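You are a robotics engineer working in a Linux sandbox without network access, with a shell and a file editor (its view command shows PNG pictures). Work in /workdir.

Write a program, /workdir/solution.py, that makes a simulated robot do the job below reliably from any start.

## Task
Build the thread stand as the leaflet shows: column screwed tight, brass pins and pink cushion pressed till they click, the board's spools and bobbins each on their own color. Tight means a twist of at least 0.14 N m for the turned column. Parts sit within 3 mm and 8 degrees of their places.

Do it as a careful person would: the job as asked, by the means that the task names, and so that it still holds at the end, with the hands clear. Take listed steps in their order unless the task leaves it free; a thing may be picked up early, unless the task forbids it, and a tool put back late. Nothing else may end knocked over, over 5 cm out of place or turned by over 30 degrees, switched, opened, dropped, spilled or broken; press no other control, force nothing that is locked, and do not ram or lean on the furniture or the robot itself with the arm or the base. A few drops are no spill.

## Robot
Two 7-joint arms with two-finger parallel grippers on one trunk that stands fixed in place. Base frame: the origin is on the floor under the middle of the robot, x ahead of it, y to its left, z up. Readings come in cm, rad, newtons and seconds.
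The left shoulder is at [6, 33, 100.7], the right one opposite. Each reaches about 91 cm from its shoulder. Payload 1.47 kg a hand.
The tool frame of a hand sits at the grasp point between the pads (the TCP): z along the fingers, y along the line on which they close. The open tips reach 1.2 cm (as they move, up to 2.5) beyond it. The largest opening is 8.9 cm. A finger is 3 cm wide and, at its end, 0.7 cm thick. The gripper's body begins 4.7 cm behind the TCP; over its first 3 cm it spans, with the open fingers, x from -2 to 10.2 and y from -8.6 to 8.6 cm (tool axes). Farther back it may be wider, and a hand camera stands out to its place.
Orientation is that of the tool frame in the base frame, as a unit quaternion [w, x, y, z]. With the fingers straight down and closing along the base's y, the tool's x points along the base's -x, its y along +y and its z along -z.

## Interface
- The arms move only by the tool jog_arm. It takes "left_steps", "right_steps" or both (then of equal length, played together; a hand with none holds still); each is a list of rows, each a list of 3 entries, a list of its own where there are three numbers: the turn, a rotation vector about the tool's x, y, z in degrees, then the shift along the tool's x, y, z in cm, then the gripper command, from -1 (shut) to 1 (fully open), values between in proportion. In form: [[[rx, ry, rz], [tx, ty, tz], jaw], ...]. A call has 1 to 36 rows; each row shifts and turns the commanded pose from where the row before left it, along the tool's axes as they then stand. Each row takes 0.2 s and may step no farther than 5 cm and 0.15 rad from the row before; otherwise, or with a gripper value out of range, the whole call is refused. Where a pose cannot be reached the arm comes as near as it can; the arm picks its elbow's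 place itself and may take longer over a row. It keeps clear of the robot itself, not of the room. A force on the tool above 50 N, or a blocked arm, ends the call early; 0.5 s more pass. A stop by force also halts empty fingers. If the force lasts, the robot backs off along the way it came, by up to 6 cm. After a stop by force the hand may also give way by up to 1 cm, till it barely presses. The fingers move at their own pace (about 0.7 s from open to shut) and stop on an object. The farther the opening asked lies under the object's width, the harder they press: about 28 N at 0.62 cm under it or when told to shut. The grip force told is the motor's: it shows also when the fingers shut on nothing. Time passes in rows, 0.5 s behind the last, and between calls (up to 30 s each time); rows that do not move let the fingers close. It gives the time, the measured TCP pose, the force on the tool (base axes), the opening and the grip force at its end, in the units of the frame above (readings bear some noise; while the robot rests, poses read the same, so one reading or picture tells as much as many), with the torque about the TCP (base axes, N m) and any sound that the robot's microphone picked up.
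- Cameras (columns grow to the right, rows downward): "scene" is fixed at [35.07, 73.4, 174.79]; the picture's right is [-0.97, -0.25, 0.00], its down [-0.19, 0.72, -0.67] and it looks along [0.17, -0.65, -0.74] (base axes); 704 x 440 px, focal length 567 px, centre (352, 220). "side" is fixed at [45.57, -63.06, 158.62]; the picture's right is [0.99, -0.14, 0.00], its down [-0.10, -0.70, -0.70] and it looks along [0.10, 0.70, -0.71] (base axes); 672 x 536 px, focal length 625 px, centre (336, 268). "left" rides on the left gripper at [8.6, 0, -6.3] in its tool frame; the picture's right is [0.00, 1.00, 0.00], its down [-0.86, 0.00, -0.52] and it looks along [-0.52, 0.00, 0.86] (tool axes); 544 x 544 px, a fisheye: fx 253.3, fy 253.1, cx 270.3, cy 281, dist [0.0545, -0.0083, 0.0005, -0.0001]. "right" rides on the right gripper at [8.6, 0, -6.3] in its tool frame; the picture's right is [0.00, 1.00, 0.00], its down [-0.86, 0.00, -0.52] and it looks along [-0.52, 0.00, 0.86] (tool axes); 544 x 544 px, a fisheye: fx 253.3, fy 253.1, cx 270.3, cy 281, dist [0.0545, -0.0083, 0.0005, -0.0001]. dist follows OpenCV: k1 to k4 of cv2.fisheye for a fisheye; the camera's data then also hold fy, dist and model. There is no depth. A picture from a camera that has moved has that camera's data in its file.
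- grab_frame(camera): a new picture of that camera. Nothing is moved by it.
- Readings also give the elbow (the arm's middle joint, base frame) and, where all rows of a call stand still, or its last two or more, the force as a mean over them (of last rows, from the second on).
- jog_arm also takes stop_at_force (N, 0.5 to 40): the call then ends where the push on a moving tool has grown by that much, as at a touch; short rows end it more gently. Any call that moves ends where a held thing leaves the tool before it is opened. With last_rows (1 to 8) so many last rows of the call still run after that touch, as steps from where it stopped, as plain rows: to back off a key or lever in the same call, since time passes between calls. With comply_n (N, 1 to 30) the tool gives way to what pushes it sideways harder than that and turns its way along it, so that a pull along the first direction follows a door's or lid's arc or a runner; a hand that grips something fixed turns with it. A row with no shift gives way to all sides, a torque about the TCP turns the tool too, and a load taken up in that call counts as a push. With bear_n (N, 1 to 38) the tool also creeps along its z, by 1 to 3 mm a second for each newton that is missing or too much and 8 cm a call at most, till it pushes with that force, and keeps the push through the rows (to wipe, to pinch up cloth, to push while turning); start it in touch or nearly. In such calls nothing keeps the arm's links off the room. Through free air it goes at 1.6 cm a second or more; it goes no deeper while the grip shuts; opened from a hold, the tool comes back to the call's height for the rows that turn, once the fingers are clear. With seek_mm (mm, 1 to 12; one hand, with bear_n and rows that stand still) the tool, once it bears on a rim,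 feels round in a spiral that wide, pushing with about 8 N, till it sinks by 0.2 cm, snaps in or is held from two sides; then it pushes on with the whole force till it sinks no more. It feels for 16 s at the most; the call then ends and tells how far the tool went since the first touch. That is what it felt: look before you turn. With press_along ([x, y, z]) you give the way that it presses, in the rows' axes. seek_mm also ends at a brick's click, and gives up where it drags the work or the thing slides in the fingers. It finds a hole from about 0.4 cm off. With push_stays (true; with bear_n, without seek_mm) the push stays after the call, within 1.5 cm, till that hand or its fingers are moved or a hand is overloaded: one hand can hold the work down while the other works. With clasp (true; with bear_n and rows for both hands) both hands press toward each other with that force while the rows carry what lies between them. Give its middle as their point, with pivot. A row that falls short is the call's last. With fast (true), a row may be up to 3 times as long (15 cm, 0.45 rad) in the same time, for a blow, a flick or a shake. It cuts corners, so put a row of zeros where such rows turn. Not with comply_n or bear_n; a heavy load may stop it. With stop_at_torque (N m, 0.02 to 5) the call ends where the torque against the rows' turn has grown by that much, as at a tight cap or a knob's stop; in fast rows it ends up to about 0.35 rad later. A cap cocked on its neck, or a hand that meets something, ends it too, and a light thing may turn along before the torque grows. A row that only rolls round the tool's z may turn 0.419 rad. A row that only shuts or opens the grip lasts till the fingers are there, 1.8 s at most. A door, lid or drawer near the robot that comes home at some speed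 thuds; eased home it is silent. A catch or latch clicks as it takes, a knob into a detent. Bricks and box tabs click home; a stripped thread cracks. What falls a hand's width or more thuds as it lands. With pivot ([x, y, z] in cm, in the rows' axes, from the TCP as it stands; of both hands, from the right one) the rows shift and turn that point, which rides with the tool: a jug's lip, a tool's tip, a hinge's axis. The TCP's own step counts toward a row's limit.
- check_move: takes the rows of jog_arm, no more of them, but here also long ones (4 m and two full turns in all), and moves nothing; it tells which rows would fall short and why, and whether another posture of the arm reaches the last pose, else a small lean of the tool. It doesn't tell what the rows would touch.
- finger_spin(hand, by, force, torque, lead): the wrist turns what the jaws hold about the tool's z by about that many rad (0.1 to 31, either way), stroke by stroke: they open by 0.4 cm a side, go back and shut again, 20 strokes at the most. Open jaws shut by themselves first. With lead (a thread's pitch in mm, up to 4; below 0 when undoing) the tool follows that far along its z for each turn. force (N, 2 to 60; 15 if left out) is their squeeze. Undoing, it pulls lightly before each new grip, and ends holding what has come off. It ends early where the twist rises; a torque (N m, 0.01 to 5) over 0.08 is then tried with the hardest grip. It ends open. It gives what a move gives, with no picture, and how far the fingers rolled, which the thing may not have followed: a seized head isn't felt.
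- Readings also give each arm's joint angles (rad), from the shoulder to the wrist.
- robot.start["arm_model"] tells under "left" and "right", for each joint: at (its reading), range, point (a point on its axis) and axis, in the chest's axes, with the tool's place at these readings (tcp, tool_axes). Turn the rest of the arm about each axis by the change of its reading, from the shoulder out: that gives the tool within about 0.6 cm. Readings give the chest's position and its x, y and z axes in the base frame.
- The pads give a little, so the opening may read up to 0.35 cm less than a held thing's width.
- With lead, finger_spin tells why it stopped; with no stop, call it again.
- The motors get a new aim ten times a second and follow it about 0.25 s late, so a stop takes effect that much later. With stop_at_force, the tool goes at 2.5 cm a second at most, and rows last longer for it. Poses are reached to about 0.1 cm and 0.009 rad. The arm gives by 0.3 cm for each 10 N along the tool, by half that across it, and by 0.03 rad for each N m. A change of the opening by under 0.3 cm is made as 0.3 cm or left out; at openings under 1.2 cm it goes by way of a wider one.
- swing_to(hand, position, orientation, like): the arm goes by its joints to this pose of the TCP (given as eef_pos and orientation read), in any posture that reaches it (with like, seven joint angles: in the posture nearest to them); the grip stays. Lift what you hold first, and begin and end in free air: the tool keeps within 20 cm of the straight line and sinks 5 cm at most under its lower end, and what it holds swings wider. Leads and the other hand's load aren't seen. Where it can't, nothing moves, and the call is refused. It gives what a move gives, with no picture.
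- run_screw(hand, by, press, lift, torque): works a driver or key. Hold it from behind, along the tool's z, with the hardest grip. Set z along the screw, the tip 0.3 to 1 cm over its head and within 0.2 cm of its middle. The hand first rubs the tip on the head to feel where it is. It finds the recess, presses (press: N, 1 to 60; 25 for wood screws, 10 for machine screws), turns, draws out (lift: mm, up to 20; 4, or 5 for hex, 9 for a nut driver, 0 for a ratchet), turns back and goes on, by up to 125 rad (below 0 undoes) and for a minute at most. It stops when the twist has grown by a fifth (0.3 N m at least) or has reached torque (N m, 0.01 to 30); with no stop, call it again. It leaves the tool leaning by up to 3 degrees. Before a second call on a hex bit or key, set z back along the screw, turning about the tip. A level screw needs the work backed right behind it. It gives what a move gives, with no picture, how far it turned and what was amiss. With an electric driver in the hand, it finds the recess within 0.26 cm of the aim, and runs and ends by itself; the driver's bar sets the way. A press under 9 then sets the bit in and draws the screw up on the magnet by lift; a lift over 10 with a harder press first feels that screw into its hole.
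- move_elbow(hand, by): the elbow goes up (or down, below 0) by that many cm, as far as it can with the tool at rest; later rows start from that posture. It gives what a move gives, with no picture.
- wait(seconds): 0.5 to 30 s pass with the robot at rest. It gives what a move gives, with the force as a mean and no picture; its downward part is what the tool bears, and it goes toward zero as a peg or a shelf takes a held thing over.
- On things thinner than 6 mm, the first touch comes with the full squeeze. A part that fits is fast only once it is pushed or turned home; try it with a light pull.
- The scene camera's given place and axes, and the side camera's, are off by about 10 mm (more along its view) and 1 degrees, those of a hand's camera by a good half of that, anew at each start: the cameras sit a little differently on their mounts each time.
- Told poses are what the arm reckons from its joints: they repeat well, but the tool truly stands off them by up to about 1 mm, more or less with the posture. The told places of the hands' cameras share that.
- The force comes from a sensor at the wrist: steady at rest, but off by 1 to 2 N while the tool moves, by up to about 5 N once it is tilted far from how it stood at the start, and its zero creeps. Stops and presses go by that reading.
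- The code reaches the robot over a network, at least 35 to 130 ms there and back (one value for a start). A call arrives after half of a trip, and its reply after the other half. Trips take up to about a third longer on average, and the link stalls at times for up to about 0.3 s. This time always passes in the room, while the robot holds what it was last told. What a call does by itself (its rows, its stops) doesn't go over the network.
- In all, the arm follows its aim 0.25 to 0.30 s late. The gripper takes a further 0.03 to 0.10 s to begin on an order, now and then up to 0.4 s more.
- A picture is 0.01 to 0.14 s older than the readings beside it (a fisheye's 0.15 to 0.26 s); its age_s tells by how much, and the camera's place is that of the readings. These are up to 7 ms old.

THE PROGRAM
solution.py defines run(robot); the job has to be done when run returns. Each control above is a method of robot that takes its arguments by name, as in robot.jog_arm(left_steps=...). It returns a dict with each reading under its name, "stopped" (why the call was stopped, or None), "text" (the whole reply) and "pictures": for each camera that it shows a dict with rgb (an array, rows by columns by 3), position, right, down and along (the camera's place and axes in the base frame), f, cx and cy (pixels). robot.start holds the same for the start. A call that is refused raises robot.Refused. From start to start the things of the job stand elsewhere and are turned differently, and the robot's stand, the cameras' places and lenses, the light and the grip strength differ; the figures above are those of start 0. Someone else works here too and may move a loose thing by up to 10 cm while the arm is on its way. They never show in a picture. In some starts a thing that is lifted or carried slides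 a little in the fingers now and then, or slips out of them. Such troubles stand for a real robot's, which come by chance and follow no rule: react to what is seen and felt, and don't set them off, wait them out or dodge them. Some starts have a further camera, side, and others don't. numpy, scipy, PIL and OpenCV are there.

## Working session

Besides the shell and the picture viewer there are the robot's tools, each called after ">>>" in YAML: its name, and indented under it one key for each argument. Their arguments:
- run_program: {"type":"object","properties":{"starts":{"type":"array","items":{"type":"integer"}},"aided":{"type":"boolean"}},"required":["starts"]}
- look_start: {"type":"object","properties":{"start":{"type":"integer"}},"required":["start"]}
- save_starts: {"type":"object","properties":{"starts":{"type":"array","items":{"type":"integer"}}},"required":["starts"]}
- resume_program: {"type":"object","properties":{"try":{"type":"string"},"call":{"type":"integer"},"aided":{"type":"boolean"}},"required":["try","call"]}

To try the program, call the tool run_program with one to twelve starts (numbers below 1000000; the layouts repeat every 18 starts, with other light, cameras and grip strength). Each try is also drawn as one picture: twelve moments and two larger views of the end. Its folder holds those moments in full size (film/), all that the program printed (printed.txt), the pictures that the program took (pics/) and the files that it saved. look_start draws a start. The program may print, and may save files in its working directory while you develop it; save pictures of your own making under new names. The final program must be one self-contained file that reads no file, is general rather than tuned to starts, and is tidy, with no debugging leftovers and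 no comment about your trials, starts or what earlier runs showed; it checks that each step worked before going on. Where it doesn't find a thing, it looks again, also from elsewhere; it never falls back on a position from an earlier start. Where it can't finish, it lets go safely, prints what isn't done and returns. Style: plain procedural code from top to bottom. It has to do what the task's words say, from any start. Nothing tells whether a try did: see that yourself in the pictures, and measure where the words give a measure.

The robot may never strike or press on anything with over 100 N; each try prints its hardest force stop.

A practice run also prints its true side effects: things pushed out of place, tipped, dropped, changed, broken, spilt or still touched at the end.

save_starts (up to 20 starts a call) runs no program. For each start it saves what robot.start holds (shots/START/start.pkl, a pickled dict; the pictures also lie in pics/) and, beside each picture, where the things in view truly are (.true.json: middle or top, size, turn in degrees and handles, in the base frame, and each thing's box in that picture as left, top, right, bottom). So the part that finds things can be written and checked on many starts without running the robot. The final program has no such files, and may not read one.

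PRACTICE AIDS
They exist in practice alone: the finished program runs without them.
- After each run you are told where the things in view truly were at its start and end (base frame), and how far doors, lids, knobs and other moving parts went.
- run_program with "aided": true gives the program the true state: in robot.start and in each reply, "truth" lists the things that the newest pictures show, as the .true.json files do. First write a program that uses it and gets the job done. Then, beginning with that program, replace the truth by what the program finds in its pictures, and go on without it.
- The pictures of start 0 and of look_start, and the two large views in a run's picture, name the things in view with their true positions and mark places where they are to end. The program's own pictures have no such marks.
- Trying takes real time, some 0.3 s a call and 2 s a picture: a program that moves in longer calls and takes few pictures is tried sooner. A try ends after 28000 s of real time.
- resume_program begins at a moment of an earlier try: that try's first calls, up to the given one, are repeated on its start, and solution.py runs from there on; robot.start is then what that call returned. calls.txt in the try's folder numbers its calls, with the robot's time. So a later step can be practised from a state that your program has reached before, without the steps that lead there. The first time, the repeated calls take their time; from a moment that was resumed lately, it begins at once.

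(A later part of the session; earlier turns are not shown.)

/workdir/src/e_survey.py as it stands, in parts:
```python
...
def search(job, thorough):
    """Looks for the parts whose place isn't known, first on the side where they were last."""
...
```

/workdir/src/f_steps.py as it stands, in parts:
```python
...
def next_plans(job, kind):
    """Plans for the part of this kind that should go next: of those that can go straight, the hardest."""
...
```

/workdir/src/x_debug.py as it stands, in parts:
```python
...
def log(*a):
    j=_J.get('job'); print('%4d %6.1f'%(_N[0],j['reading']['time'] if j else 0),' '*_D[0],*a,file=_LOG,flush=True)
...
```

>>> run_program:
  starts: [0,11,16,14]
  aided: true

```text
start 0: the program ran to its end; ended at 1218 s after 816 calls; force stops 0; side effects: none; picture: runs/019_start0/film.png
truly, at the start (base frame, cm): green wooden spool middle [65.0, 20.0, 88.9], turned -103.0 degrees; green plastic bobbin middle [72.3, 27.8, 86.6], turned -14.0 degrees; red wooden spool middle [56.4, 36.1, 87.5], turned 177.0 degrees; red plastic bobbin middle [57.2, -15.4, 87.5], turned -61.0 degrees; blue wooden spool middle [53.8, 24.4, 88.9], turned 176.0 degrees; blue plastic bobbin middle [59.3, 10.4, 87.5], turned 39.0 degrees; yellow wooden spool middle [53.6, 16.7, 88.9], turned 145.0 degrees; yellow plastic bobbin middle [73.0, 22.3, 86.9], turned -90.0 degrees; cushion collar middle [62.0, -28.2, 87.7], turned 138.0 degrees; turned column middle [48.5, -11.1, 88.0], turned -43.0 degrees; brass pin middle [53.2, -13.5, 90.7], turned -90.0 degrees; brass pin middle [53.2, -18.3, 90.7], turned -90.0 degrees; brass pin middle [53.2, -23.1, 90.7], turned -90.0 degrees; brass pin middle [53.2, -27.9, 90.7], turned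 -90.0 degrees; pink cushion top middle [70.1, -28.1, 88.9], turned -10.0 degrees; thread stand base middle [59.0, -1.0, 88.5], turned -90.0 degrees
truly, at the end (base frame, cm): green wooden spool middle [65.0, 20.0, 88.9], turned -103.0 degrees; green plastic bobbin middle [72.3, 27.8, 86.6], turned -14.0 degrees; red wooden spool middle [56.4, 36.1, 87.5], turned 177.0 degrees; red plastic bobbin middle [57.2, -15.4, 87.5], turned -61.0 degrees; blue wooden spool middle [53.8, 24.4, 88.9], turned 176.0 degrees; blue plastic bobbin middle [59.3, 10.4, 87.5], turned 39.0 degrees; yellow wooden spool middle [53.6, 16.7, 88.9], turned 145.0 degrees; yellow plastic bobbin middle [73.0, 22.3, 86.9], turned -90.0 degrees; cushion collar middle [62.0, -28.2, 87.7], turned 138.0 degrees; turned column middle [59.0, -1.0, 94.0], turned 19.0 degrees; brass pin middle [61.4, -0.8, 89.1], turned -23.0 degrees; brass pin middle [58.6, 4.3, 89.1], turned -116.0 degrees; brass pin middle [58.7, 1.1, 89.1], turned -73.0 degrees; brass pin middle [64.1, -1.2, 89.1], turned -169.0 degrees; pink cushion top middle [70.1, -28.1, 88.9], turned -10.0 degrees
The column is screwed in with 0.20 N m.
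Not done: cushion, yellow spool, red spool, green spool, blue spool, yellow bobbin, red bobbin, green bobbin, blue bobbin, collar, pin, pin, pin, pin.

start 11: the program ran to its end; ended at 732 s after 446 calls; force stops 0; side effects: none; picture: runs/019_start11/film.png
truly, at the start (base frame, cm): green wooden spool middle [54.8, 40.9, 88.9], turned 70.0 degrees; green plastic bobbin middle [53.1, 35.9, 86.6], turned 18.0 degrees; red wooden spool middle [64.5, 32.6, 88.9], turned -54.0 degrees; red plastic bobbin middle [63.4, 41.2, 87.5], turned 76.0 degrees; blue wooden spool middle [55.0, 25.0, 88.9], turned -46.0 degrees; blue plastic bobbin middle [69.8, 26.5, 87.5], turned -57.0 degrees; yellow wooden spool middle [78.0, 37.5, 88.4], turned -87.0 degrees; yellow plastic bobbin middle [66.9, 21.2, 87.5], turned 5.0 degrees; cushion collar middle [65.7, -16.0, 87.7], turned -139.0 degrees; turned column middle [52.5, -1.9, 87.8], turned -44.0 degrees; brass pin middle [58.2, -3.5, 90.7], turned -90.0 degrees; brass pin middle [58.2, -8.3, 90.7], turned -90.0 degrees; brass pin middle [58.2, -13.1, 90.7], turned -90.0 degrees; brass pin middle [58.2, -17.9, 90.7], turned -90.0 degrees; pink cushion top middle [52.5, -22.5, 88.5], turned 7.0 degrees; thread stand base middle [64.0, 9.0, 88.5], turned -90.0 degrees
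truly, at the end (base frame, cm): green wooden spool middle [54.8, 40.9, 88.9], turned 70.0 degrees; green plastic bobbin middle [53.1, 35.9, 86.6], turned 18.0 degrees; red wooden spool middle [64.5, 32.6, 88.9], turned -54.0 degrees; red plastic bobbin middle [63.4, 41.2, 87.5], turned 76.0 degrees; blue wooden spool middle [55.0, 25.0, 88.9], turned -46.0 degrees; blue plastic bobbin middle [69.8, 26.5, 87.5], turned -57.0 degrees; yellow wooden spool middle [78.1, 37.5, 88.4], turned -88.0 degrees; yellow plastic bobbin middle [66.9, 21.2, 87.5], turned 5.0 degrees; cushion collar middle [65.7, -16.0, 87.7], turned -139.0 degrees; turned column middle [64.1, 9.1, 94.0], turned 69.0 degrees; brass pin middle [68.2, 13.2, 91.5], turned -55.0 degrees; brass pin middle [58.2, -8.3, 90.7], turned -90.0 degrees; brass pin middle [58.2, -13.1, 90.7], turned -90.0 degrees; brass pin middle [70.3, 2.3, 88.8], turned -125.0 degrees; pink cushion top middle [52.4, -22.5, 88.5], turned 7.0 degrees; thread stand base middle [64.1, 9.1, 88.5], turned -90.0 degrees
The column is screwed in with 0.20 N m.
CRASH File "solution.py", line 1845, in g
    try: r=f(*a,**k)
           ~^^^^^^^^
  File "solution.py", line 1883, in has_slid
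    a=held_part(job,hand); r=_check(job,hand)
  File "solution.py", line 1368, in held_part
    return placed(load, position + frame @ load["foot"], frame @ load["axis"])
                                           ~~~~^^^^^^^^
TypeError: 'NoneType' object is not subscriptable

start 16: the program ran to its end; ended at 1449 s after 964 calls; force stops 0; side effects: none; picture: runs/019_start16/film.png
truly, at the start (base frame, cm): green wooden spool middle [68.3, 13.0, 88.9], turned 172.0 degrees; green plastic bobbin middle [73.7, 18.1, 87.5], turned -162.0 degrees; red wooden spool middle [54.4, 24.7, 88.9], turned 126.0 degrees; red plastic bobbin middle [67.0, -17.2, 87.5], turned 146.0 degrees; blue wooden spool middle [66.4, 18.2, 88.9], turned 92.0 degrees; blue plastic bobbin middle [65.7, 6.3, 87.5], turned -135.0 degrees; yellow wooden spool middle [59.7, 13.1, 88.9], turned -133.0 degrees; yellow plastic bobbin middle [72.5, 22.4, 87.5], turned 144.0 degrees; cushion collar middle [67.2, -27.6, 87.7], turned 1.0 degrees; turned column middle [61.5, -20.0, 88.3], turned -170.0 degrees; brass pin middle [58.2, -18.5, 90.7], turned -90.0 degrees; brass pin middle [58.2, -23.3, 90.7], turned -90.0 degrees; brass pin middle [58.2, -28.1, 90.7], turned -90.0 degrees; brass pin middle [58.2, -32.9, 90.7], turned -90.0 degrees; pink cushion top middle [64.8, -37.3, 88.9], turned 5.0 degrees; thread stand base middle [64.0, -6.0, 88.5], turned -90.0 degrees
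truly, at the end (base frame, cm): green wooden spool middle [68.2, -10.1, 90.9], turned 156.0 degrees; green plastic bobbin middle [68.1, -10.1, 93.5], turned 175.0 degrees; red wooden spool middle [59.9, -1.8, 90.9], turned 110.0 degrees; red plastic bobbin middle [60.0, -1.8, 93.5], turned 131.0 degrees; blue wooden spool middle [68.2, -2.0, 90.9], turned 40.0 degrees; blue plastic bobbin middle [68.2, -2.0, 93.5], turned -143.0 degrees; yellow wooden spool middle [59.9, -10.0, 90.9], turned -149.0 degrees; yellow plastic bobbin middle [59.8, -10.0, 93.5], turned 121.0 degrees; cushion collar middle [64.0, -6.0, 98.2], turned 24.0 degrees; turned column middle [64.0, -6.0, 94.0], turned -134.0 degrees; brass pin middle [68.1, -10.1, 91.5], turned -30.0 degrees; brass pin middle [60.0, -1.8, 91.5], turned -120.0 degrees; brass pin middle [59.9, -10.0, 91.5], turned -48.0 degrees; brass pin middle [68.1, -1.9, 91.5], turned -45.0 degrees; pink cushion top middle [64.0, -6.0, 100.0], turned 35.0 degrees
The column is screwed in with 0.21 N m.
The thread stand is built.

start 14: the program ran to its end; ended at 1315 s after 911 calls; force stops 0; side effects: none; picture: runs/019_start14/film.png
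truly, at the start (base frame, cm): green wooden spool middle [70.3, 38.9, 88.4], turned -83.0 degrees; green plastic bobbin middle [71.1, 25.4, 87.5], turned 99.0 degrees; red wooden spool middle [79.8, 35.7, 88.9], turned 111.0 degrees; red plastic bobbin middle [60.4, 18.4, 87.5], turned -152.0 degrees; blue wooden spool middle [69.9, 20.7, 88.9], turned 133.0 degrees; blue plastic bobbin middle [60.1, 38.1, 86.6], turned 152.0 degrees; yellow wooden spool middle [56.1, 10.5, 87.5], turned 89.0 degrees; yellow plastic bobbin middle [62.8, 24.0, 87.5], turned 53.0 degrees; cushion collar middle [58.1, -12.7, 87.4], turned 13.0 degrees; turned column middle [69.8, -6.5, 88.3], turned 84.0 degrees; brass pin middle [63.2, -8.5, 90.7], turned -90.0 degrees; brass pin middle [63.2, -13.3, 90.7], turned -90.0 degrees; brass pin middle [63.2, -18.1, 90.7], turned -90.0 degrees; brass pin middle [63.2, -22.9, 90.7], turned -90.0 degrees; pink cushion top middle [80.0, -26.8, 88.9], turned 151.0 degrees
truly, at the end (base frame, cm): green wooden spool middle [70.3, 39.0, 88.4], turned -82.0 degrees; green plastic bobbin middle [71.1, 25.4, 87.5], turned 99.0 degrees; red wooden spool middle [79.8, 35.7, 88.9], turned 111.0 degrees; red plastic bobbin middle [60.4, 18.4, 87.5], turned -152.0 degrees; blue wooden spool middle [69.9, 20.7, 88.9], turned 133.0 degrees; blue plastic bobbin middle [60.1, 38.1, 86.6], turned 152.0 degrees; yellow wooden spool middle [56.1, 10.5, 87.5], turned 89.0 degrees; yellow plastic bobbin middle [62.8, 24.0, 87.5], turned 53.0 degrees; cushion collar middle [58.0, -12.7, 87.4], turned 13.0 degrees; turned column middle [69.0, 4.0, 94.0], turned -179.0 degrees; brass pin middle [73.2, 8.0, 91.5], turned -45.0 degrees; brass pin middle [72.0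, -5.6, 87.1], turned 96.0 degrees; brass pin middle [68.5, -0.3, 89.1], turned -96.0 degrees; brass pin middle [73.1, -0.1, 91.5], turned -53.0 degrees; pink cushion top middle [80.0, -26.8, 88.9], turned 151.0 degrees
The column is screwed in with 0.21 N m.
Not done: cushion, yellow spool, red spool, green spool, blue spool, yellow bobbin, red bobbin, green bobbin, blue bobbin, collar, pin, pin.
```

```bash
cd /workdir; ls runs | tail -5; grep -n "" runs/019_start0/log.txt | sed -n '18,130p' | cut -d: -f2- | cut -c1-170
```

```text
018_start17
019_start0
019_start11
019_start14
019_start16
  73  100.9  < locate  [18] green bobbin = green bobbin [13.24 28.76 -2.3 ] [ 0. -0.  1.] m0.74 c0.61
  73  100.9  < locate  [18] blue bobbin = blue bobbin [ 0.29 11.39 -1.4 ] [-0.  0.  1.] m0.71 c0.85
  73  100.9  < locate  [18] column = column [-10.57 -10.08  -0.9 ] [-0.67 -0.72 -0.21] m0.60 c0.90
  73  100.9  < locate  [18] collar = collar [  3.01 -27.18  -1.2 ] [-0.  0.  1.] m0.50 c0.70
  73  100.9  < locate  [18] pin = pin [ -5.71 -26.93   1.8 ] [ 0. -0.  1.] m0.44 c0.29
  73  100.9  < locate  [18] pin = pin [ -5.76 -12.51   1.8 ] [ 0. -0.  1.] m0.45 c0.22
  73  100.9  < locate  [18] pin = pin [ -5.75 -17.32   1.8 ] [ 0. -0.  1.] m0.46 c0.14
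  73  100.9  < locate  [18] pin = pin [ -5.73 -22.11   1.8 ] [ 0. -0.  1.] m0.40 c0.14
  73  100.9   < next_plans  column = [33]plan(left column 3.2 w2.55+1.3 slant 59 lean 41 roll -84 final)
  73  100.9   > pick  plan(left column 3.2 w2.55+1.3 slant 59 lean 41 roll -84 final)
  79  138.1     seen_again column [-10.57 -10.08  -0.9 ] [-0.67 -0.72 -0.21] -> [-0.08 -0.02 -0.  ] m0.57 c0.48 true-est [0.11 0.03 0.02] tilt 102
  83  143.9   < pick = True
  83  143.9   > seat_part  left {}
  85  149.7    > has_slid  left
  86  149.7     hold [-5.83 -0.    5.54] [ 0.87  0.   -0.5 ]  true-est [-0.01  0.02 -0.07] tilt 1
  86  149.7    < has_slid = False
  86  149.7    > feel_in  left [58.56  0.78 96.69]  {}
  86  149.7     lean 60 x [ 0.13 -0.48  0.87]
  88  153.9     tap aim [0.  0.  2.1] end [-0.05  0.06  0.43] F [ 0.23  0.04 -0.29] free
  88  153.9    < feel_in = True
  88  153.9    > slide_down  left 96.69 [ 2.07 -0.04 -0.31]
  89  153.9       . slide_down [58.5   0.83 97.13] F [ 2.4  0.4 -0.9] T [-0.03  0.2  -0.25] w 2.6 28.2  
  90  155.1       . slide_down [58.53  0.83 97.11] F [2.4 0.1 0.4] T [-0.01  0.26 -0.25] w 2.6 27.7  the force on the tool changed by as much as was asked; the c
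  90  156.3    < slide_down = 0.42
  91  157.5    > let_go  left
  93  160.3    < let_go = column [-0.03  0.05  5.52] [ 0. -0.  1.] m0.57 c0.48
  94  160.3    on seat column 1 True true-est [-0.04  0.04  0.33] tilt 0
  94  160.3   < seat_part = True
  94  160.3   > screw_tight  column [0.  0.  5.4] [0. 0. 1.]
 100  173.4     seen_again column [0.  0.  5.4] [0. 0. 1.] -> [ 0.07 -0.03 -0.  ] m0.56 c0.09 true-est [-0.11  0.07  0.03] tilt 0
 131  255.4      . screw_tight [59.05 -0.98 96.82] F [-0.3  0.5 -0.2] T [-0.04  0.01 -0.1 ] w 2.52 17.6  the torque grew by the amount asked; the commanded pose is n
 135  269.6    > twist_home  right [59.08 -1.09 94.27] -0.02
 136  269.6       . twist_home [59.01 -1.11 96.81] F [ 0.3 -0.1  0.1] T [0.01 0.   0.1 ] w 2.56 28.1  
 137  270.6       . twist_home [59.01 -1.11 96.81] F [ 0.2 -0.3  0.1] T [0.03 0.01 0.11] w 2.56 28.5  
 138  271.6       . twist_home [59.04 -1.1  96.81] F [ 0.9  0.3 -0.1] T [ 0.04 -0.01  0.16] w 2.56 27.4  
 139  272.6       . twist_home [59.04 -1.1  96.81] F [ 0.9  0.5 -0.2] T [ 0.02 -0.02  0.16] w 2.56 27.8  
 140  273.6       . twist_home [59.04 -1.1  96.81] F [ 0.1 -0.1  0. ] T [-0.01 -0.01  0.21] w 2.56 27.5  
 141  274.6       . twist_home [59.04 -1.1  96.81] F [ 0.  -0.4  0. ] T [0.03 0.01 0.18] w 2.56 28.0  
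 141  275.6    < twist_home = 0.20
 154  292.9    < refit_base  right = [3]
 154  292.9   < screw_tight = True
 154  292.9  < do_step  column = True
 154  292.9   < next_plans  pin = [40]plan(right pin 6.7 w0.50+1.3 slant 14 lean 14 roll -2 final)
 154  292.9   > pick  plan(right pin 6.7 w0.50+1.3 slant 14 lean 14 roll -2 final)
 158  301.7     seen_again pin [ -5.75 -17.32   1.8 ] [ 0. -0.  1.] -> [ 0.03 -0.   -0.  ] m0.44 c0.17 true-est [-0.11  0.05  0.03] tilt 0
 162  308.3   < pick = True
 162  308.3   > seat_part  right {}
 164  313.4    > has_slid  right
 165  313.4     hold [-1.2   0.    6.66] [ 0.25 -0.   -0.97] SLID [0.3  0.23 0.28] 0.9 true-est [-0.38 -0.23 -0.23] tilt 1
 165  313.4    < has_slid = True
 167  315.5    > has_slid  right
 168  315.5     hold [-1.22 -0.    7.26] [ 0.25  0.   -0.97] SLID [ 0.1   0.1  -0.58] 0.1 true-est [-0.44 -0.36  0.33] tilt 1
 168  315.5    < has_slid = True
 170  317.6    > has_slid  right
 171  317.6     hold [-1.2   0.    8.47] [ 0.25  0.   -0.97] SLID [ 0.23  0.23 -1.17] 0.1 true-est [-0.65 -0.57  1.53] tilt 1
 171  317.6    < has_slid = True
 171  317.6    > feel_in  right [62.76  2.53 95.01]  {}
 171  317.6     lean 14 x [0.68 0.68 0.25]
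 173  321.5     tap aim [0.9 0.  2. ] end [ 0.86 -0.05  0.88] F [0.02 0.4  0.7 ] 
 175  324.3     tap aim [0.   0.   1.18] end [0.05 0.01 0.88] F [0.02 0.3  0.7 ] 
 177  327.1     tap aim [-0.05 -0.02  1.18] end [-0.05  0.    0.89] F [0.22 0.1  0.6 ] 
 179  329.8     tap aim [ 0.02 -0.1   1.19] end [ 0.01 -0.13  0.88] F [0.22 0.3  0.8 ] 
 181  332.7     tap aim [0.   0.13 1.19] end [0.02 0.15 0.9 ] F [0.12 0.4  1.  ] 
 183  335.4     tap aim [ 0.12 -0.02  1.2 ] end [0.15 0.   0.9 ] F [0.22 0.2  0.8 ] 
 185  338.1     tap aim [-0.12  0.05  1.2 ] end [-0.06  0.    0.9 ] F [-0.08  0.1   1.3 ] 
 187  340.9     tap aim [-0.12  0.1   1.2 ] end [-0.19  0.11  0.89] F [0.12 0.2  0.7 ] 
 189  343.7     tap aim [-0.12 -0.1   1.2 ] end [-0.06 -0.06  0.89] F [0.12 0.3  0.7 ] 
 191  346.5     tap aim [ 0.1 -0.1  1.2] end [ 0.04 -0.12  0.9 ] F [0.22 0.1  0.8 ] 
 193  349.2     tap aim [0.1 0.1 1.2] end [0.19 0.09 0.89] F [-0.08  0.    0.9 ] 
 195  352.1     tap aim [-0.08  0.13  1.2 ] end [-0.11  0.14  0.89] F [ 0.12 -0.2   0.3 ] 
 197  354.7     tap aim [-0.17 -0.07  1.2 ] end [-0.13 -0.02  0.88] F [0.12 0.3  0.9 ] 
 199  357.6     tap aim [ 0.15 -0.1   1.2 ] end [ 0.1  -0.17  0.88] F [-0.08  0.4   0.6 ] 
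 201  360.3     tap aim [0.05 0.1  1.2 ] end [0.12 0.09 0.88] F [-0.18  0.1   0.7 ] 
 203  363.2     tap aim [-0.12 -0.15  1.2 ] end [-0.15 -0.13  0.89] F [-0.18  0.3   0.8 ] 
 205  365.9     tap aim [ 0.18 -0.07  1.2 ] end [ 0.17 -0.03  0.87] F [0.02 0.2  0.8 ] 
 207  368.8     tap aim [0.   0.13 1.2 ] end [0.04 0.12 0.89] F [-0.08  0.1   0.5 ] 
 209  371.6     tap aim [-0.05 -0.22  1.2 ] end [-0.03 -0.25  0.87] F [0.12 0.3  0.7 ] 
 211  374.5     tap aim [-0.25 -0.02  1.2 ] end [-0.22 -0.04  0.88] F [0.12 0.1  0.5 ] 
 213  377.3     tap aim [-0.02  0.25  1.2 ] end [-0.03  0.32  0.88] F [-0.28  0.2   0.6 ] 
 215  380.0     tap aim [ 0.2  -0.12  1.2 ] end [ 0.21 -0.17  0.88] F [0.12 0.1  0.5 ] 
 217  382.7     tap aim [0.12 0.23 1.2 ] end [0.16 0.2  0.89] F [0.12 0.4  0.7 ] 
 219  385.4     tap aim [-0.08  0.18  1.2 ] end [-0.06  0.27  0.89] F [0.12 0.3  0.7 ] 
 221  388.1     tap aim [-0.12 -0.2   1.2 ] end [-0.15 -0.23  0.87] F [-0.08  0.1   0.6 ] 
 223  390.8     tap aim [-0.08  0.1   1.2 ] end [-0.1   0.13  0.88] F [0.12 0.4  0.7 ] 
 225  393.5     tap aim [ 0.27 -0.02  1.2 ] end [ 0.32 -0.07  0.86] F [-0.08  0.2   0.5 ] 
 227  396.4     tap aim [ 0.08 -0.05  1.2 ] end [ 0.12 -0.04  0.87] F [0.12 0.2  0.5 ] 
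 229  399.3     tap aim [ 0.1  -0.27  1.2 ] end [ 0.06 -0.23  0.87] F [0.02 0.4  0.7 ] 
 231  402.0     tap aim [-0.3   0.05  1.2 ] end [-0.29  0.02  0.87] F [-0.18  0.1   1.1 ] 
 233  404.8     tap aim [0.3 0.1 1.2] end [0.35 0.05 0.87] F [0.02 0.3  0.9 ] 
 235  407.7     tap aim [0.08 0.25 1.2 ] end [0.09 0.28 0.86] F [-0.28  0.1   0.9 ] 
 237  410.4     tap aim [-0.23  0.25  1.2 ] end [-0.22  0.29  0.88] F [0.02 0.3  0.9 ] 
 239  413.3     tap aim [-0.3  -0.15  1.2 ] end [-0.26 -0.12  0.88] F [0.02 0.1  0.6 ] 
 241  416.2     tap aim [0.   0.05 1.2 ] end [-0.06 -0.01  0.87] F [ 0.02 -0.1   0.5 ] 
 243  419.0     tap aim [ 0.15 -0.32  1.2 ] end [ 0.16 -0.31  0.88] F [0.12 0.2  0.5 ] 
 245  421.8     tap aim [0.27 0.2  1.2 ] end [0.27 0.21 0.85] F [0.02 0.   0.8 ] 
 247  424.7     tap aim [-0.08 -0.15  1.2 ] end [ 0.02 -0.18  0.88] F [0.22 0.1  0.5 ] 
 249  427.7     tap aim [-0.3   0.15  1.2 ] end [-0.32  0.18  0.9 ] F [-0.08  0.2   0.7 ] 
 251  430.4     tap aim [-0.05 -0.37  1.2 ] end [-0.06 -0.32  0.87] F [-0.18  0.1   0.8 ] 
 253  433.1     tap aim [0.  0.1 1.2] end [0.06 0.04 0.85] F [0.02 0.1  0.6 ] 
 255  436.0     tap aim [-0.27 -0.27  1.2 ] end [-0.25 -0.25  0.86] F [0.12 0.   0.6 ] 
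 257  438.9     tap aim [ 0.33 -0.22  1.2 ] end [ 0.25 -0.22  0.86] F [0.02 0.3  0.6 ] 
 259  441.7     tap aim [0.25 0.03 1.2 ] end [ 0.32 -0.02  0.86] F [0.12 0.3  0.7 ] 
 261  444.6     tap aim [-0.1  -0.15  1.2 ] end [-0.06 -0.13  0.85] F [0.12 0.2  0.6 ] 
 263  447.4     tap aim [-0.4  -0.07  1.2 ] end [-0.43 -0.03  0.86] F [0.02 0.2  0.4 ] 
 263  447.4    < feel_in = False
 264  448.6   < seat_part = False
 264  448.6   > set_down  right [10]
 264  448.6    < hover  right pin [ 3.   16.5  -1.75] [-0.71  0.71  0.  ] m0.43 c0.17 2.00 = None
 264  448.6    < hover  right pin [ 3.   16.5  -1.75] [-1.  0.  0.] m0.43 c0.17 2.00 = None
 264  448.6    < hover  right pin [ 4.5  27.   -1.75] [-1.  0.  0.] m0.43 c0.17 2.00 = None
 264  448.6    < hover  right pin [ 1.5  24.   -1.75] [-0.71 -0.71  0.  ] m0.43 c0.17 2.00 = None
 264  448.6    < hover  right pin [  3.   -16.5   -1.75] [-0.71 -0.71  0.  ] m0.43 c0.17 2.00 = None
 264  448.6    < hover  right pin [-0.   19.5  -1.76] [-0.  1.  0.] m0.43 c0.17 2.00 = None
```

```bash
cd /workdir; cat > lg.py <<'EOF'
# compact log view: lg.py RUN [from] [to]   (call numbers)
import sys,glob,re
run=sys.argv[1]; a=int(sys.argv[2]) if len(sys.argv)>2 else 0; b=int(sys.argv[3]) if len(sys.argv)>3 else 99999
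taps=[]; hov=0; last=''
for l in open(glob.glob('/workdir/runs/%s/log.txt'%run)[0]):
    m=re.match(r'\s*(\d+)\s+([\d.]+)\s+(.*)',l)
    if not m: print(l.rstrip()[:150]); continue
    n,t,s=int(m[1]),m[2],re.sub(r'\s+',' ',m[3]).replace('[ ','[')
    if not a<=n<=b: continue
    if s.startswith('tap aim'): taps.append(re.search(r'end (\[.*?\])',s)[1]); continue
    if s.startswith('< feel_in'): print(n,'taps',len(taps),taps[-1:] and taps[-1],s[9:]); taps=[]; continue
    if s.startswith('< hover'): hov+=1; continue
    if hov: print('  hover None x',hov); hov=0
    if re.match(r'> (has_slid|feel_in|slide_down|let_go|seat_part|press|twist_home|touch)|< (has_slid|let_go|press|pick = True|seat_part = True|refit|do_step|next_plans.*plan\()|lean |\. (twist_home|slide_down|touch)',s) and 'left the' not in s: continue
    if s.startswith('. press') and 'snap' not in s and 'left the' not in s: continue
    if s.startswith('< locate') and n<90 and 'None' not in s: continue
    print(n,s[:150])
EOF
python lg.py 019_start16 | grep -v "^[0-9]* seen_again.*true" | head -120
```

```text
23 < touch = [2]
24 bearings left [64.01 -5.96 88.85 -0. ] [-0.03 0.11 -0.09 -0.01 0. 0.01] [0. 0. 0.]
56 bearings right [64.01 -5.96 88.85 -0. ] [0.48 -0.22 -0.51 0. -0. 0.01] [0.01 0.02 0. ]
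71 > pick plan(right column -0.5 w2.92+1.3 slant -105 lean 20 roll -91 RELAY)
79 > set_down right [1]
82 . set_down [62.58 -16.25 90.43] F [-0.2 0.3 0.3] T [-0.04 -0.05 0.03] w 2.84 27.8 the force on the tool changed by as much as was asked; the c
85 seen_again column [-1.5 -15. -0.59] [-0. -1. 0.] m0.45 c0.94 -> None
85 < set_down = True
85 > search 
100 < locate [5] column = column [-1.84 -14.97 -0.67] [-0.01 -1. -0.02] m0.53 c0.98
100 < search = None
100 > pick plan(right column 3.0 w2.55+1.3 slant -90 lean 15 roll 78 RELAY)
108 > set_down right [1]
111 . set_down [66.89 -21. 90.36] F [-0.3 -0.1 0.5] T [-0.04 -0.02 0. ] w 2.52 27.5 the force on the tool changed by as much as was asked; the c
114 < set_down = True
114 > pick plan(right column 3.1 w2.55+1.3 slant -59 lean 30 roll -11 final)
123 hold [4.95 0. 5.08] [-0.88 -0. -0.48] SLID [-0.06 0.15 -0.03] 1.2 true-est [0.06 -0.06 -0.07] tilt 0
126 hold [4.95 0. 5.08] [-0.88 -0. -0.48] true-est [0.01 0.01 0.03] tilt 2
130 taps 2 [0.02 -0.08 0.59]  = True
132 < slide_down = 0.43
136 on seat column 1 True true-est [-0.01 -0.04 0.35] tilt 0
136 > screw_tight column [0. 0. 5.4] [0. 0. 1.]
171 . screw_tight [64.12 -6.03 96.72] F [-0.6 -0.7 0.1] T [-0.05 -0.05 -0.04] w 2.52 17.6 the torque grew by the amount asked; the commanded pose is n
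181 < twist_home = 0.21
194 < screw_tight = True
194 > pick plan(right pin 6.7 w0.50+1.3 slant 14 lean 14 roll 0 final)
205 hold [-2.04 0. 6.81] [0.24 -0. -0.97] SLID [-0.34 -0.34 -0.21] 2.2 true-est [0.24 0.27 0.25] tilt 0
208 hold [-2.04 -0. 7.35] [0.22 0. -0.98] SLID [0.05 0.05 -0.52] 1.0 true-est [0.24 0.19 0.81] tilt 1
211 hold [-2.02 0. 7.96] [0.21 -0. -0.98] SLID [0.08 0.08 -0.59] 0.5 true-est [0.13 0.14 1.4 ] tilt 3
217 taps 3 [-0.05 -0.06 0.17]  = True
224 . press [68.38 -1.77 94.53] F [-1.1 -0.2 9.2] T [-0.02 0.07 0.01] w 0.49 26.2 snap 
231 on seat pin 1 True true-est [0.11 0.15 0.05] tilt 2
231 > pick plan(right pin 6.6 w0.50+1.3 slant 14 lean 14 roll 0 final)
241 hold [-1.63 0. 7.28] [0.22 0. -0.98] SLID [0. 0.01 -0.5 ] 2.1 true-est [0.04 0. 0.47] tilt 0
244 hold [-2.14 0. 7.33] [0.21 -0. -0.98] SLID [-0.21 -0.51 -0.16] 0.9 true-est [0.28 0.64 0.64] tilt 2
247 hold [-2.1 0. 7.94] [0.18 -0. -0.98] SLID [0.01 0.06 -0.59] 1.6 true-est [0.19 0.52 1.21] tilt 3
287 taps 20 [-0.1 -0.33 0.29]  = True
296 . press [68.07 -9.9 94.64] F [0.2 -1.2 12. ] T [-0.04 -0.02 0. ] w 0.49 26.7 snap 
303 on seat pin 1 False true-est [0.07 0.24 0.05] tilt 2
312 on seat pin 3 True true-est [0.07 0.24 0.05] tilt 2
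312 > pick plan(right pin 6.8 w0.50+1.3 slant 0 lean 0 roll 4 final)
322 hold [-0.36 -0. 7.31] [-0.03 0. -1. ] SLID [-0.47 -0. -0.12] 2.0 true-est [0.34 0.01 0.17] tilt 0
325 hold [-0.3 0. 7.97] [-0.04 -0. -1. ] SLID [0.03 -0. -0.66] 0.2 true-est [0.36 -0.13 0.78] tilt 2
328 hold [-0.75 -0. 7.95] [-0.07 0. -1. ] SLID [-0.55 0.15 0.04] 1.7 true-est [0.93 -0.25 0.8 ] tilt 1
338 taps 5 [-0.17 0.02 0.29]  = True
345 . press [60.41 -1.9 94.82] F [0.4 0.2 9.2] T [0.03 -0.05 0.01] w 0.49 26.4 snap 
352 on seat pin 1 True true-est [0.11 -0.11 0.05] tilt 3
352 > pick plan(right pin 6.8 w0.50+1.3 slant 0 lean 0 roll -5 final)
361 hold [-0.55 0. 7.2 ] [-0.02 -0. -1. ] SLID [-0.65 -0.17 0.05] 1.0 true-est [-0.02 -0.08 -1.45] tilt 12
364 hold [0.12 -0. 7.26] [-0.02 0. -1. ] SLID [0.63 0.17 -0.07] 0.1 true-est [-0.9 -0.27 -1.34] tilt 17
367 hold [0.33 -0. 7.79] [-0.08 0. -1. ] SLID [-0.02 -0. -0.54] 3.3 true-est [-0.56 -0.22 -0.72] tilt 12
419 taps 26 [-0.36 -0.06 1.47]  = True
433 on seat pin 1 False true-est [-4.93 3.09 -3.55] tilt 63
442 on seat pin 3 False true-est [-4.93 3.09 -3.55] tilt 63
442 < seat_part = False
442 > search 
457 on seat pin 4 False true-est [-4.93 3.09 -3.55] tilt 63
457 < locate [5] pin = pin [-10.09 -0.95 -1.71] [0.86 0.23 0.46] m0.55 c0.61
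457 < search = None
457 < next_plans pin = [0]
457 > search 
472 on seat pin 4 False true-est [-4.93 3.09 -3.55] tilt 63
472 < locate [5] pin = pin [-8.94 -0.74 -1.02] [0.86 0.23 0.45] m0.58 c0.59
472 < search = None
472 < next_plans pin = [0]
472 > search 
528 on seat pin 4 False true-est [-4.93 3.09 -3.55] tilt 63
528 < locate [18] pin = pin [-9.09 -0.87 -1.03] [0.86 0.24 0.44] m0.58 c0.65
528 < search = None
528 < next_plans pin = [0]
528 > search 
586 on seat pin 4 False true-est [-4.93 3.09 -3.55] tilt 63
586 < locate [18] pin = pin [-8.61 -0.74 -0.81] [0.86 0.24 0.45] m0.47 c0.53
586 < search = None
586 < next_plans pin = [0]
586 > search 
644 on seat pin 4 False true-est [-4.93 3.09 -3.55] tilt 63
644 < locate [18] pin = pin [-9.87 -1.09 -1.4 ] [0.87 0.24 0.44] m0.57 c0.66
644 < search = None
644 < next_plans pin = [0]
644 > search 
702 on seat pin 4 False true-est [-4.93 3.09 -3.55] tilt 63
702 < locate [18] pin = pin [-10.24 -1.19 -1.55] [0.87 0.24 0.44] m0.60 c0.70
702 < search = None
702 > pick plan(left pin 3.0 w0.50+1.3 slant -59 lean 3 roll -124 final)
714 hold [3.69 -0. 4.17] [-0.87 0. -0.5 ] true-est [0. -0.03 1.39] tilt 0
718 taps 2 [0.01 0.03 0.02]  = True
727 on seat pin 1 True true-est [-0.03 -0.01 0.65] tilt 1
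727 > click_home pin [-4.16 -4.04 3. ] [0. 0. 1.]
733 < touch = [2]
737 . press [59.33 -10. 97.58] F [-1.5 -0.4 8. ] T [0.05 -0.26 0.02] w 0.0 22.3 snap 
740 < click_home = True
740 > pick plan(right green spool 6.2 w3.15+1.3 slant 29 lean 30 roll 38 final)
754 hold [-1.51 -0. 3.88] [0.5 -0. -0.86] true-est [-0.04 -0.07 0.07] tilt 0
756 taps 1 [0.03 0.06 5.09]  = True
758 < slide_down = 0.31
762 on seat green spool 1 True true-est [0.07 0.04 0.05] tilt 0
762 > pick plan(left blue spool 6.3 w3.15+1.3 slant 29 lean 30 roll -1 final)
773 hold [-1.48 0. 3.9 ] [0.49 0. -0.87] true-est [-0.04 -0.01 0.01] tilt 0
775 taps 1 [-0.08 -0.09 5.1 ]  = True
777 < slide_down = 0.35
781 on seat blue spool 1 True true-est [0.01 -0.05 0.05] tilt 0
781 > pick plan(right yellow spool 6.6 w3.15+1.3 slant 14 lean 15 roll 4 final)
792 hold [-0.86 -0. 3.9 ] [0.27 -0. -0.96] SLID [-0.03 -0.02 0.09] 0.3 true-est [-0.02 -0.01 -0.05] tilt 0
795 hold [-0.86 -0. 3.9 ] [0.27 -0. -0.96] true-est [-0.02 0.01 -0.01] tilt 0
797 taps 1 [0.03 0.04 5.13]  = True
799 < slide_down = 0.36
803 on seat yellow spool 1 True true-est [0.07 0.09 0.05] tilt 0
803 > pick plan(left red spool 6.8 w3.15+1.3 slant 0 lean 0 roll -5 final)
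814 hold [-0.03 0. 4.16] [0. -0. -1.] true-est [0.01 -0.03 0. ] tilt 0
816 taps 1 [0.04 -0.01 5.1 ]  = True
818 < slide_down = 0.34
822 on seat red spool 1 True true-est [0.11 -0.01 0.05] tilt 0
822 > pick plan(left yellow bobbin 4.1 w2.00+1.3 slant 14 lean 15 roll -5 final)
833 hold [-1.09 -0. 2.8 ] [0.26 -0. -0.97] true-est [-0.07 -0.01 0.01] tilt 0
835 taps 1 [-0. -0. 1.3]  = True
837 < slide_down = 0.31
841 on seat yellow bobbin 1 True true-est [-0.03 -0.01 0.05] tilt 0
841 > pick plan(right blue bobbin 4.1 w2.00+1.3 slant 14 lean 15 roll -3 final)
853 hold [-1.04 -0. 2.87] [0.26 0. -0.97] true-est [0.01 -0.03 0.02] tilt 0
```

```bash
cd /workdir; for r in 0 11 14; do echo == $r; python lg.py 019_start$r | grep -i "left the\|SLID\|taps\|on seat\|thud\|> pick\|end;" | cut -c1-140 | head -40; done
```

```text
== 0
73 > pick plan(left column 3.2 w2.55+1.3 slant 59 lean 41 roll -84 final)
88 taps 1 [-0.05 0.06 0.43]  = True
90 < slide_down = 0.42
94 on seat column 1 True true-est [-0.04 0.04 0.33] tilt 0
154 > pick plan(right pin 6.7 w0.50+1.3 slant 14 lean 14 roll -2 final)
165 hold [-1.2 0. 6.66] [0.25 -0. -0.97] SLID [0.3 0.23 0.28] 0.9 true-est [-0.38 -0.23 -0.23] tilt 1
168 hold [-1.22 -0. 7.26] [0.25 0. -0.97] SLID [0.1 0.1 -0.58] 0.1 true-est [-0.44 -0.36 0.33] tilt 1
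171 hold [-1.2 0. 8.47] [0.25 0. -0.97] SLID [0.23 0.23 -1.17] 0.1 true-est [-0.65 -0.57 1.53] tilt 1
263 taps 46 [-0.43 -0.03 0.86]  = False
284 on seat pin 4 False true-est [-0.42 -0.39 1.23] tilt 2
284 > pick plan(right pin 6.7 w0.50+1.3 slant 14 lean 14 roll 3 final)
296 hold [-1.46 -0. 6.91] [0.23 0. -0.97] SLID [0.1 0.06 -0.06] 2.1 true-est [-0.2 -0.09 0.02] tilt 1
299 hold [-1.04 0. 6.84] [0.26 -0. -0.97] SLID [0.45 0.26 0.16] 1.9 true-est [-0.65 -0.3 -0.07] tilt 2
302 hold [-0.63 0. 6.76] [0.29 -0. -0.96] SLID [0.36 0.35 0.18] 1.9 true-est [-0.95 -0.82 -0.33] tilt 0
394 taps 46 [0.16 0.35 1.31]  = False
415 on seat pin 4 False true-est [-4.32 -1.79 -2.37] tilt 90
415 > pick plan(right pin 6.7 w0.50+1.3 slant 14 lean 14 roll -6 final)
426 hold [-1.69 0. 7.41] [0.26 -0. -0.96] SLID [0.13 0.07 -0.57] 0.4 true-est [-0.28 -0.08 0.62] tilt 1
429 hold [-1.72 -0. 7.99] [0.27 0. -0.96] SLID [0.11 0.07 -0.57] 0.1 true-est [-0.42 -0.22 1.19] tilt 1
432 hold [-1.36 -0. 7.88] [0.31 0. -0.95] SLID [0.41 0.24 0.2 ] 2.4 true-est [-0.81 -0.45 0.95] tilt 1
436 taps 2 [-0.02 -0.03 0.11]  = True
450 on seat pin 1 False true-est [-0.52 -0.29 1.23] tilt 0
459 on seat pin 3 False true-est [-0.52 -0.29 1.23] tilt 0
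517 on seat pin 4 True true-est [-0.52 -0.29 1.23] tilt 0
597 on seat pin 4 False true-est [1.08 -4.19 -2.37] tilt 90
597 > pick plan(right pin 6.7 w0.50+1.3 slant 14 lean 14 roll -7 final)
610 hold [-1.66 -0. 7.95] [0.26 0. -0.97] SLID [0.2 0.2 -1.14] 0.4 true-est [-0.32 -0.22 1.2 ] tilt 1
613 hold [-1.25 0. 7.87] [0.29 -0. -0.96] SLID [0.35 0.35 0.19] 1.8 true-est [-0.64 -0.53 0.97] tilt 0
616 hold [-1.04 -0. 7.97] [0.26 0. -0.97] SLID [0.08 0.08 -0.05] 1.7 true-est [-0.71 -0.65 1.02] tilt 2
622 taps 3 [0.05 -0. 0.25]  = True
635 on seat pin 1 False true-est [-1.82 -3.79 -2.37] tilt 90
644 on seat pin 3 False true-est [-1.82 -3.79 -2.37] tilt 90
700 on seat pin 4 False true-est [-1.82 -3.79 -2.37] tilt 90
756 on seat pin 4 False true-est [-1.82 -3.79 -2.37] tilt 90
814 on seat pin 4 False true-est [-1.82 -3.79 -2.37] tilt 90
816 end; real 1505 s
== 11
127 > pick plan(left column 3.6 w2.55+1.3 slant 59 lean 38 roll -88 final)
139 taps 1 [-0.03 0.04 0.47]  = True
141 < slide_down = 0.38
145 on seat column 1 True true-est [-0.03 0.01 0.3 ] tilt 0
258 > pick plan(left pin 6.8 w0.50+1.3 slant 0 lean 0 roll 5 final)
358 taps 45 [0.38 -0.04 0.82]  = True
370 on seat pin 1 False true-est [0.04 0.03 -0. ] tilt 2
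379 on seat pin 3 True true-est [0.04 0.03 -0. ] tilt 2
437 > pick plan(left pin 6.7 w0.50+1.3 slant 14 lean 15 roll 0 final)
    if pose is None or not has_slid(job, hand):
  File "solution.py", line 1883, in has_slid
446 end; real 933 s
== 14
71 > pick plan(right column 3.0 w2.55+1.3 slant 90 lean 15 roll -28 RELAY)
84 > pick plan(right column 3.5 w2.55+1.3 slant -59 lean 29 roll -59 final)
94 hold [4.52 0. 4.66] [-0.88 0. -0.48] SLID [-0.03 0.21 0.03] 1.3 true-est [-0. -0.13 -0.06] tilt 2
105 taps 4 [-0.08 0.13 0.42]  = True
107 < slide_down = 0.35
111 on seat column 1 True true-est [-0.04 -0.03 0.29] tilt 0
219 > pick plan(left pin 6.4 w0.50+1.3 slant 14 lean 14 roll 6 final)
230 hold [-1.47 -0. 7.08] [0.2 0. -0.98] SLID [-0.22 0.38 -0.22] 3.6 true-est [0.27 -0.39 0.19] tilt 0
233 hold [-1.71 -0. 7.61] [0.23 0. -0.97] SLID [0.02 0.01 -0.57] 2.2 true-est [0.41 0.05 0.8 ] tilt 3
290 taps 27 [-0.28 0. 0.1 ]  = True
305 on seat pin 1 False true-est [0.07 0.09 -0.01] tilt 3
314 on seat pin 3 True true-est [0.07 0.09 -0.01] tilt 3
314 > pick plan(right pin 6.2 w0.50+1.3 slant 29 lean 29 roll 0 final)
325 hold [-3.12 -0. 6.92] [0.48 -0. -0.87] SLID [0.05 0.07 -0.45] 0.9 true-est [-0.02 -0.04 0.42] tilt 0
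328 hold [-3.2 -0. 8.07] [0.5 0. -0.87] SLID [0.34 0.44 -1.05] 1.0 true-est [-0.41 -0.47 1.52] tilt 1
331 hold [-3.64 -0. 8.95] [0.54 0. -0.84] SLID [0.15 0.2 -0.99] 2.9 true-est [-0.51 -0.69 2.46] tilt 0
335 taps 2 [0.08 0.03 0.02]  = True
351 on seat pin 1 False true-est [-0.33 -0.51 1.19] tilt 0
360 on seat pin 3 False true-est [-4.53 -0.01 -2.41] tilt 90
375 on seat pin 4 False true-est [-4.53 -0.01 -2.41] tilt 90
416 on seat pin 4 False true-est [-4.53 -0.01 -2.41] tilt 90
416 > pick plan(right pin 6.2 w0.50+1.3 slant 29 lean 30 roll -4 final)
430 hold [-3.07 -0. 6.92] [0.49 0. -0.87] SLID [0.06 0.07 -0.46] 0.9 true-est [-0.05 -0.06 0.44] tilt 0
433 hold [-3.33 -0. 7.96] [0.53 0. -0.85] SLID [0.28 0.37 -1.04] 2.8 true-est [-0.33 -0.44 1.45] tilt 1
436 hold [-3.62 -0. 8.97] [0.58 0. -0.82] SLID [0.3 0.4 -1.01] 3.1 true-est [-0.69 -0.83 2.51] tilt 2
440 taps 2 [0.03 -0. 0.15]  = True
456 on seat pin 1 False true-est [-4.53 -0.01 -2.41] tilt 90
465 on seat pin 3 False true-est [-4.53 -0.01 -2.41] tilt 90
480 on seat pin 4 False true-est [-4.53 -0.01 -2.41] tilt 90
480 > pick plan(right pin 6.2 w0.50+1.3 slant 29 lean 30 roll 5 final)
540 on seat pin 4 False true-est [-4.53 -0.01 -2.41] tilt 90
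540 > pick plan(right pin 6.2 w0.50+1.3 slant 29 lean 30 roll 5 final)
553 hold [-3.04 -0. 6.93] [0.49 0. -0.87] SLID [0.08 0.1 -0.47] 0.6 true-est [-0.01 -0.04 0.45] tilt 0
562 taps 3 [0.08 0.04 0.42]  = True
576 on seat pin 1 True true-est [0.07 0.09 -0.01] tilt 1
576 > pick plan(right pin 4.8 w0.50+1.3 slant 29 lean 40 roll 71 final)
594 > pick plan(right pin 5.2 w0.50+1.3 slant 59 lean 25 roll 17 final)
613 > pick plan(right pin 6.1 w0.50+1.3 slant 29 lean 37 roll 30 final)
911 end; real 1562 s
```

```bash
cd /workdir; python lg.py 019_start11 0 127 | head -30; sed -n '/^ 258 /,/^ 280 /p;/^ 350 /,/^ 371 /p;/^ 437 /,/^ 446 /p' runs/019_start11/log.txt | cut -c1-170 | head -70
```

```text
23 < touch = [2]
24 bearings left [64.03 8.99 88.9 -0.01] [-0.45 -0.23 0.82 -0. -0.01 0.02] [0. 0. 0.]
56 bearings right [64.03 8.99 88.9 -0.01] [-0.02 -0.05 -0.24 0. -0. -0. ] [-0.01 0.03 0. ]
71 < locate [18] yellow spool = None
71 > search 
86 < locate [5] yellow spool = None
127 < locate [18] yellow spool = None
127 < search = None
127 > pick plan(left column 3.6 w2.55+1.3 slant 59 lean 38 roll -88 final)
  File "solution.py", line 1904, in run
    try: _run(robot)
         ~~~~^^^^^^^
  File "solution.py", line 1794, in run
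    build(job)
    ~~~~~^^^^^
  File "solution.py", line 1787, in build
    if not do_step(job, kind):
           ~~~~~~~^^^^^^^^^^^
  File "solution.py", line 1845, in g
    try: r=f(*a,**k)
           ~^^^^^^^^
  File "solution.py", line 1756, in do_step
    move_next(job, kind)
    ~~~~~~~~~^^^^^^^^^^^
  File "solution.py", line 1726, in move_next
    seat_part(job, hand, plan["seat"]) if plan["seat"] else set_down(job, hand, [plan["goal"]])
    ~~~~~~~~~^^^^^^^^^^^^^^^^^^^^^^^^^
  File "solution.py", line 1845, in g
    try: r=f(*a,**k)
           ~^^^^^^^^
 258  441.6    < locate  [18] yellow spool = None
 258  441.6   < search = None
 258  441.6   < next_plans  pin = [40]plan(left pin 6.8 w0.50+1.3 slant 0 lean 0 roll 5 final)
 258  441.6   > pick  plan(left pin 6.8 w0.50+1.3 slant 0 lean 0 roll 5 final)
 262  451.3     seen_again pin [ -5.52 -13.01   1.8 ] [-0.  0.  1.] -> [-0.04 -0.09 -0.  ] m0.37 c-0.25 true-est [-0.15  0.56 -0.  ] tilt 0
 265  457.4   < pick = True
 265  457.4   > seat_part  left {}
 267  462.4    > has_slid  left
 268  462.4     hold [0.01 0.   7.23] [ 0. -0. -1.]  true-est [-0.4   0.05  0.01] tilt 1
 268  462.4    < has_slid = False
 268  462.4    > feel_in  left [68.24 12.98 94.94]  {}
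 268  462.4     lean 0 x [ 0.99 -0.13  0.  ]
 270  466.3     tap aim [0.9 0.  2. ] end [0.96 0.01 1.2 ] F [-0.05  0.09  1.12] 
 272  469.2     tap aim [0.  0.  1.5] end [-0.02  0.01  1.19] F [-0.35 -0.11  0.72] 
 274  472.0     tap aim [ 0.08 -0.02  1.5 ] end [ 0.09 -0.05  1.17] F [-0.15  0.49  0.92] 
 276  474.8     tap aim [-0.08 -0.07  1.5 ] end [-0.06 -0.06  1.19] F [0.05 0.09 1.12] 
 278  477.7     tap aim [0.03 0.1  1.5 ] end [-0.09  0.09  1.19] F [-0.55  0.09  0.72] 
 280  480.7     tap aim [0.08 0.1  1.5 ] end [0.17 0.08 1.18] F [-0.05 -0.01  0.62] 
 350  583.1     tap aim [-0.35  0.15  1.5 ] end [-0.34  0.13  1.15] F [ 0.15 -0.21  0.62] 
 352  586.2     tap aim [0.28 0.28 1.5 ] end [0.29 0.26 1.12] F [ 0.45 -0.41  0.92] 
 354  589.2     tap aim [-0.22 -0.3   1.5 ] end [-0.3  -0.31  1.14] F [0.05 0.09 0.72] 
 356  592.3     tap aim [-0.1   0.15  1.5 ] end [-0.06  0.16  1.14] F [ 0.25 -0.01  0.62] 
 358  595.4     tap aim [0.35 0.   1.5 ] end [ 0.38 -0.04  0.82] F [ 0.25 -0.41  2.42] free
 358  595.4    < feel_in = True
 359  596.6    > press  left 15 1.42 [-0.05  0.51 -0.82]
 360  596.6       . press [68.64 12.96 95.5 ] F [0.5 0.  3.1] T [-0.09 -0.1   0.01] w 0.47 26.2  
 361  598.5       . press [68.68 12.97 95.38] F [0.4 0.  6.6] T [-0.05  0.01  0.01] w 0.47 26.1  
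 362  600.3       . press [68.64 12.97 95.3 ] F [0.8 0.8 9.6] T [-0.12 -0.05  0.  ] w 0.47 26.0  
 363  602.2       . press [68.63 12.96 94.88] F [0.8 0.6 8. ] T [-0.04 -0.07  0.  ] w 0.47 26.3 snap 
 364  603.8       . press [68.64 12.96 94.88] F [1.6 0.8 3.1] T [-0.03 -0.11  0.  ] w 0.47 26.1  
 365  605.2       . press [68.66 12.94 94.87] F [0.5 1.3 2.3] T [ 0.04 -0.08  0.  ] w 0.47 26.7  
 366  606.7       . press [68.66 12.95 94.88] F [0.1 0.7 0.1] T [ 0.   -0.08  0.  ] w 0.47 26.2  
 366  608.1    < press = None
 367  609.4    > let_go  left
 369  612.8    < let_go = pin [4.6  4.   2.54] [ 0.01 -0.    1.  ] m0.37 c-0.25
 370  612.8    on seat pin 1 False true-est [ 0.04  0.03 -0.  ] tilt 2
 379  628.3    on seat pin 3 True true-est [ 0.04  0.03 -0.  ] tilt 2
 379  628.3   < seat_part = True
 379  628.3   > search 
 396  650.6    < locate  [5] yellow spool = None
 437  711.6    < locate  [18] yellow spool = None
 437  711.6    < locate  [18] yellow spool = None
 437  711.6   < search = None
 437  711.6   < search = None
 437  711.6   < next_plans  pin = [40]plan(left pin 6.7 w0.50+1.3 slant 14 lean 15 roll 0 final)
 437  711.6   < next_plans  pin = [40]plan(left pin 6.7 w0.50+1.3 slant 14 lean 15 roll 0 final)
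 437  711.6   > pick  plan(left pin 6.7 w0.50+1.3 slant 14 lean 15 roll 0 final)
 437  711.6   > pick  plan(left pin 6.7 w0.50+1.3 slant 14 lean 15 roll 0 final)
 441  721.3     seen_again pin [ -5.53 -26.94   1.8 ] [-0.  0.  1.] -> [-0.04  0.04 -0.  ] m0.43 c0.27 true-est [-0.   -0.05 -0.  ] tilt 0
 441  721.3     seen_again pin [ -5.53 -26.94   1.8 ] [-0.  0.  1.] -> [-0.04  0.04 -0.  ] m0.43 c0.27 true-est [-0.   -0.05 -0.  ] tilt 0
 444  727.3   < pick = True
 444  727.3   < pick = True
 444  727.3   > seat_part  left {}
 444  727.3   > seat_part  left {}
 446  731.8    > has_slid  left
 446  731.8    > has_slid  left
 446  731.8  Traceback (most recent call last):
  File "solution.py", line 1904, in run
    try: _run(robot)
         ~~~~^^^^^^^
  File "solution.py", line 1794, in run
    build(job)
    ~~~~~^^^^^
  File "solution.py", line 1787, in build
    if not do_step(job, kind):
           ~~~~~~~^^^^^^^^^^^
  File "solution.py", line 1845, in g
    try: r=f(*a,**k)
           ~^^^^^^^^
  File "solution.py", line 1756, in do_step
```

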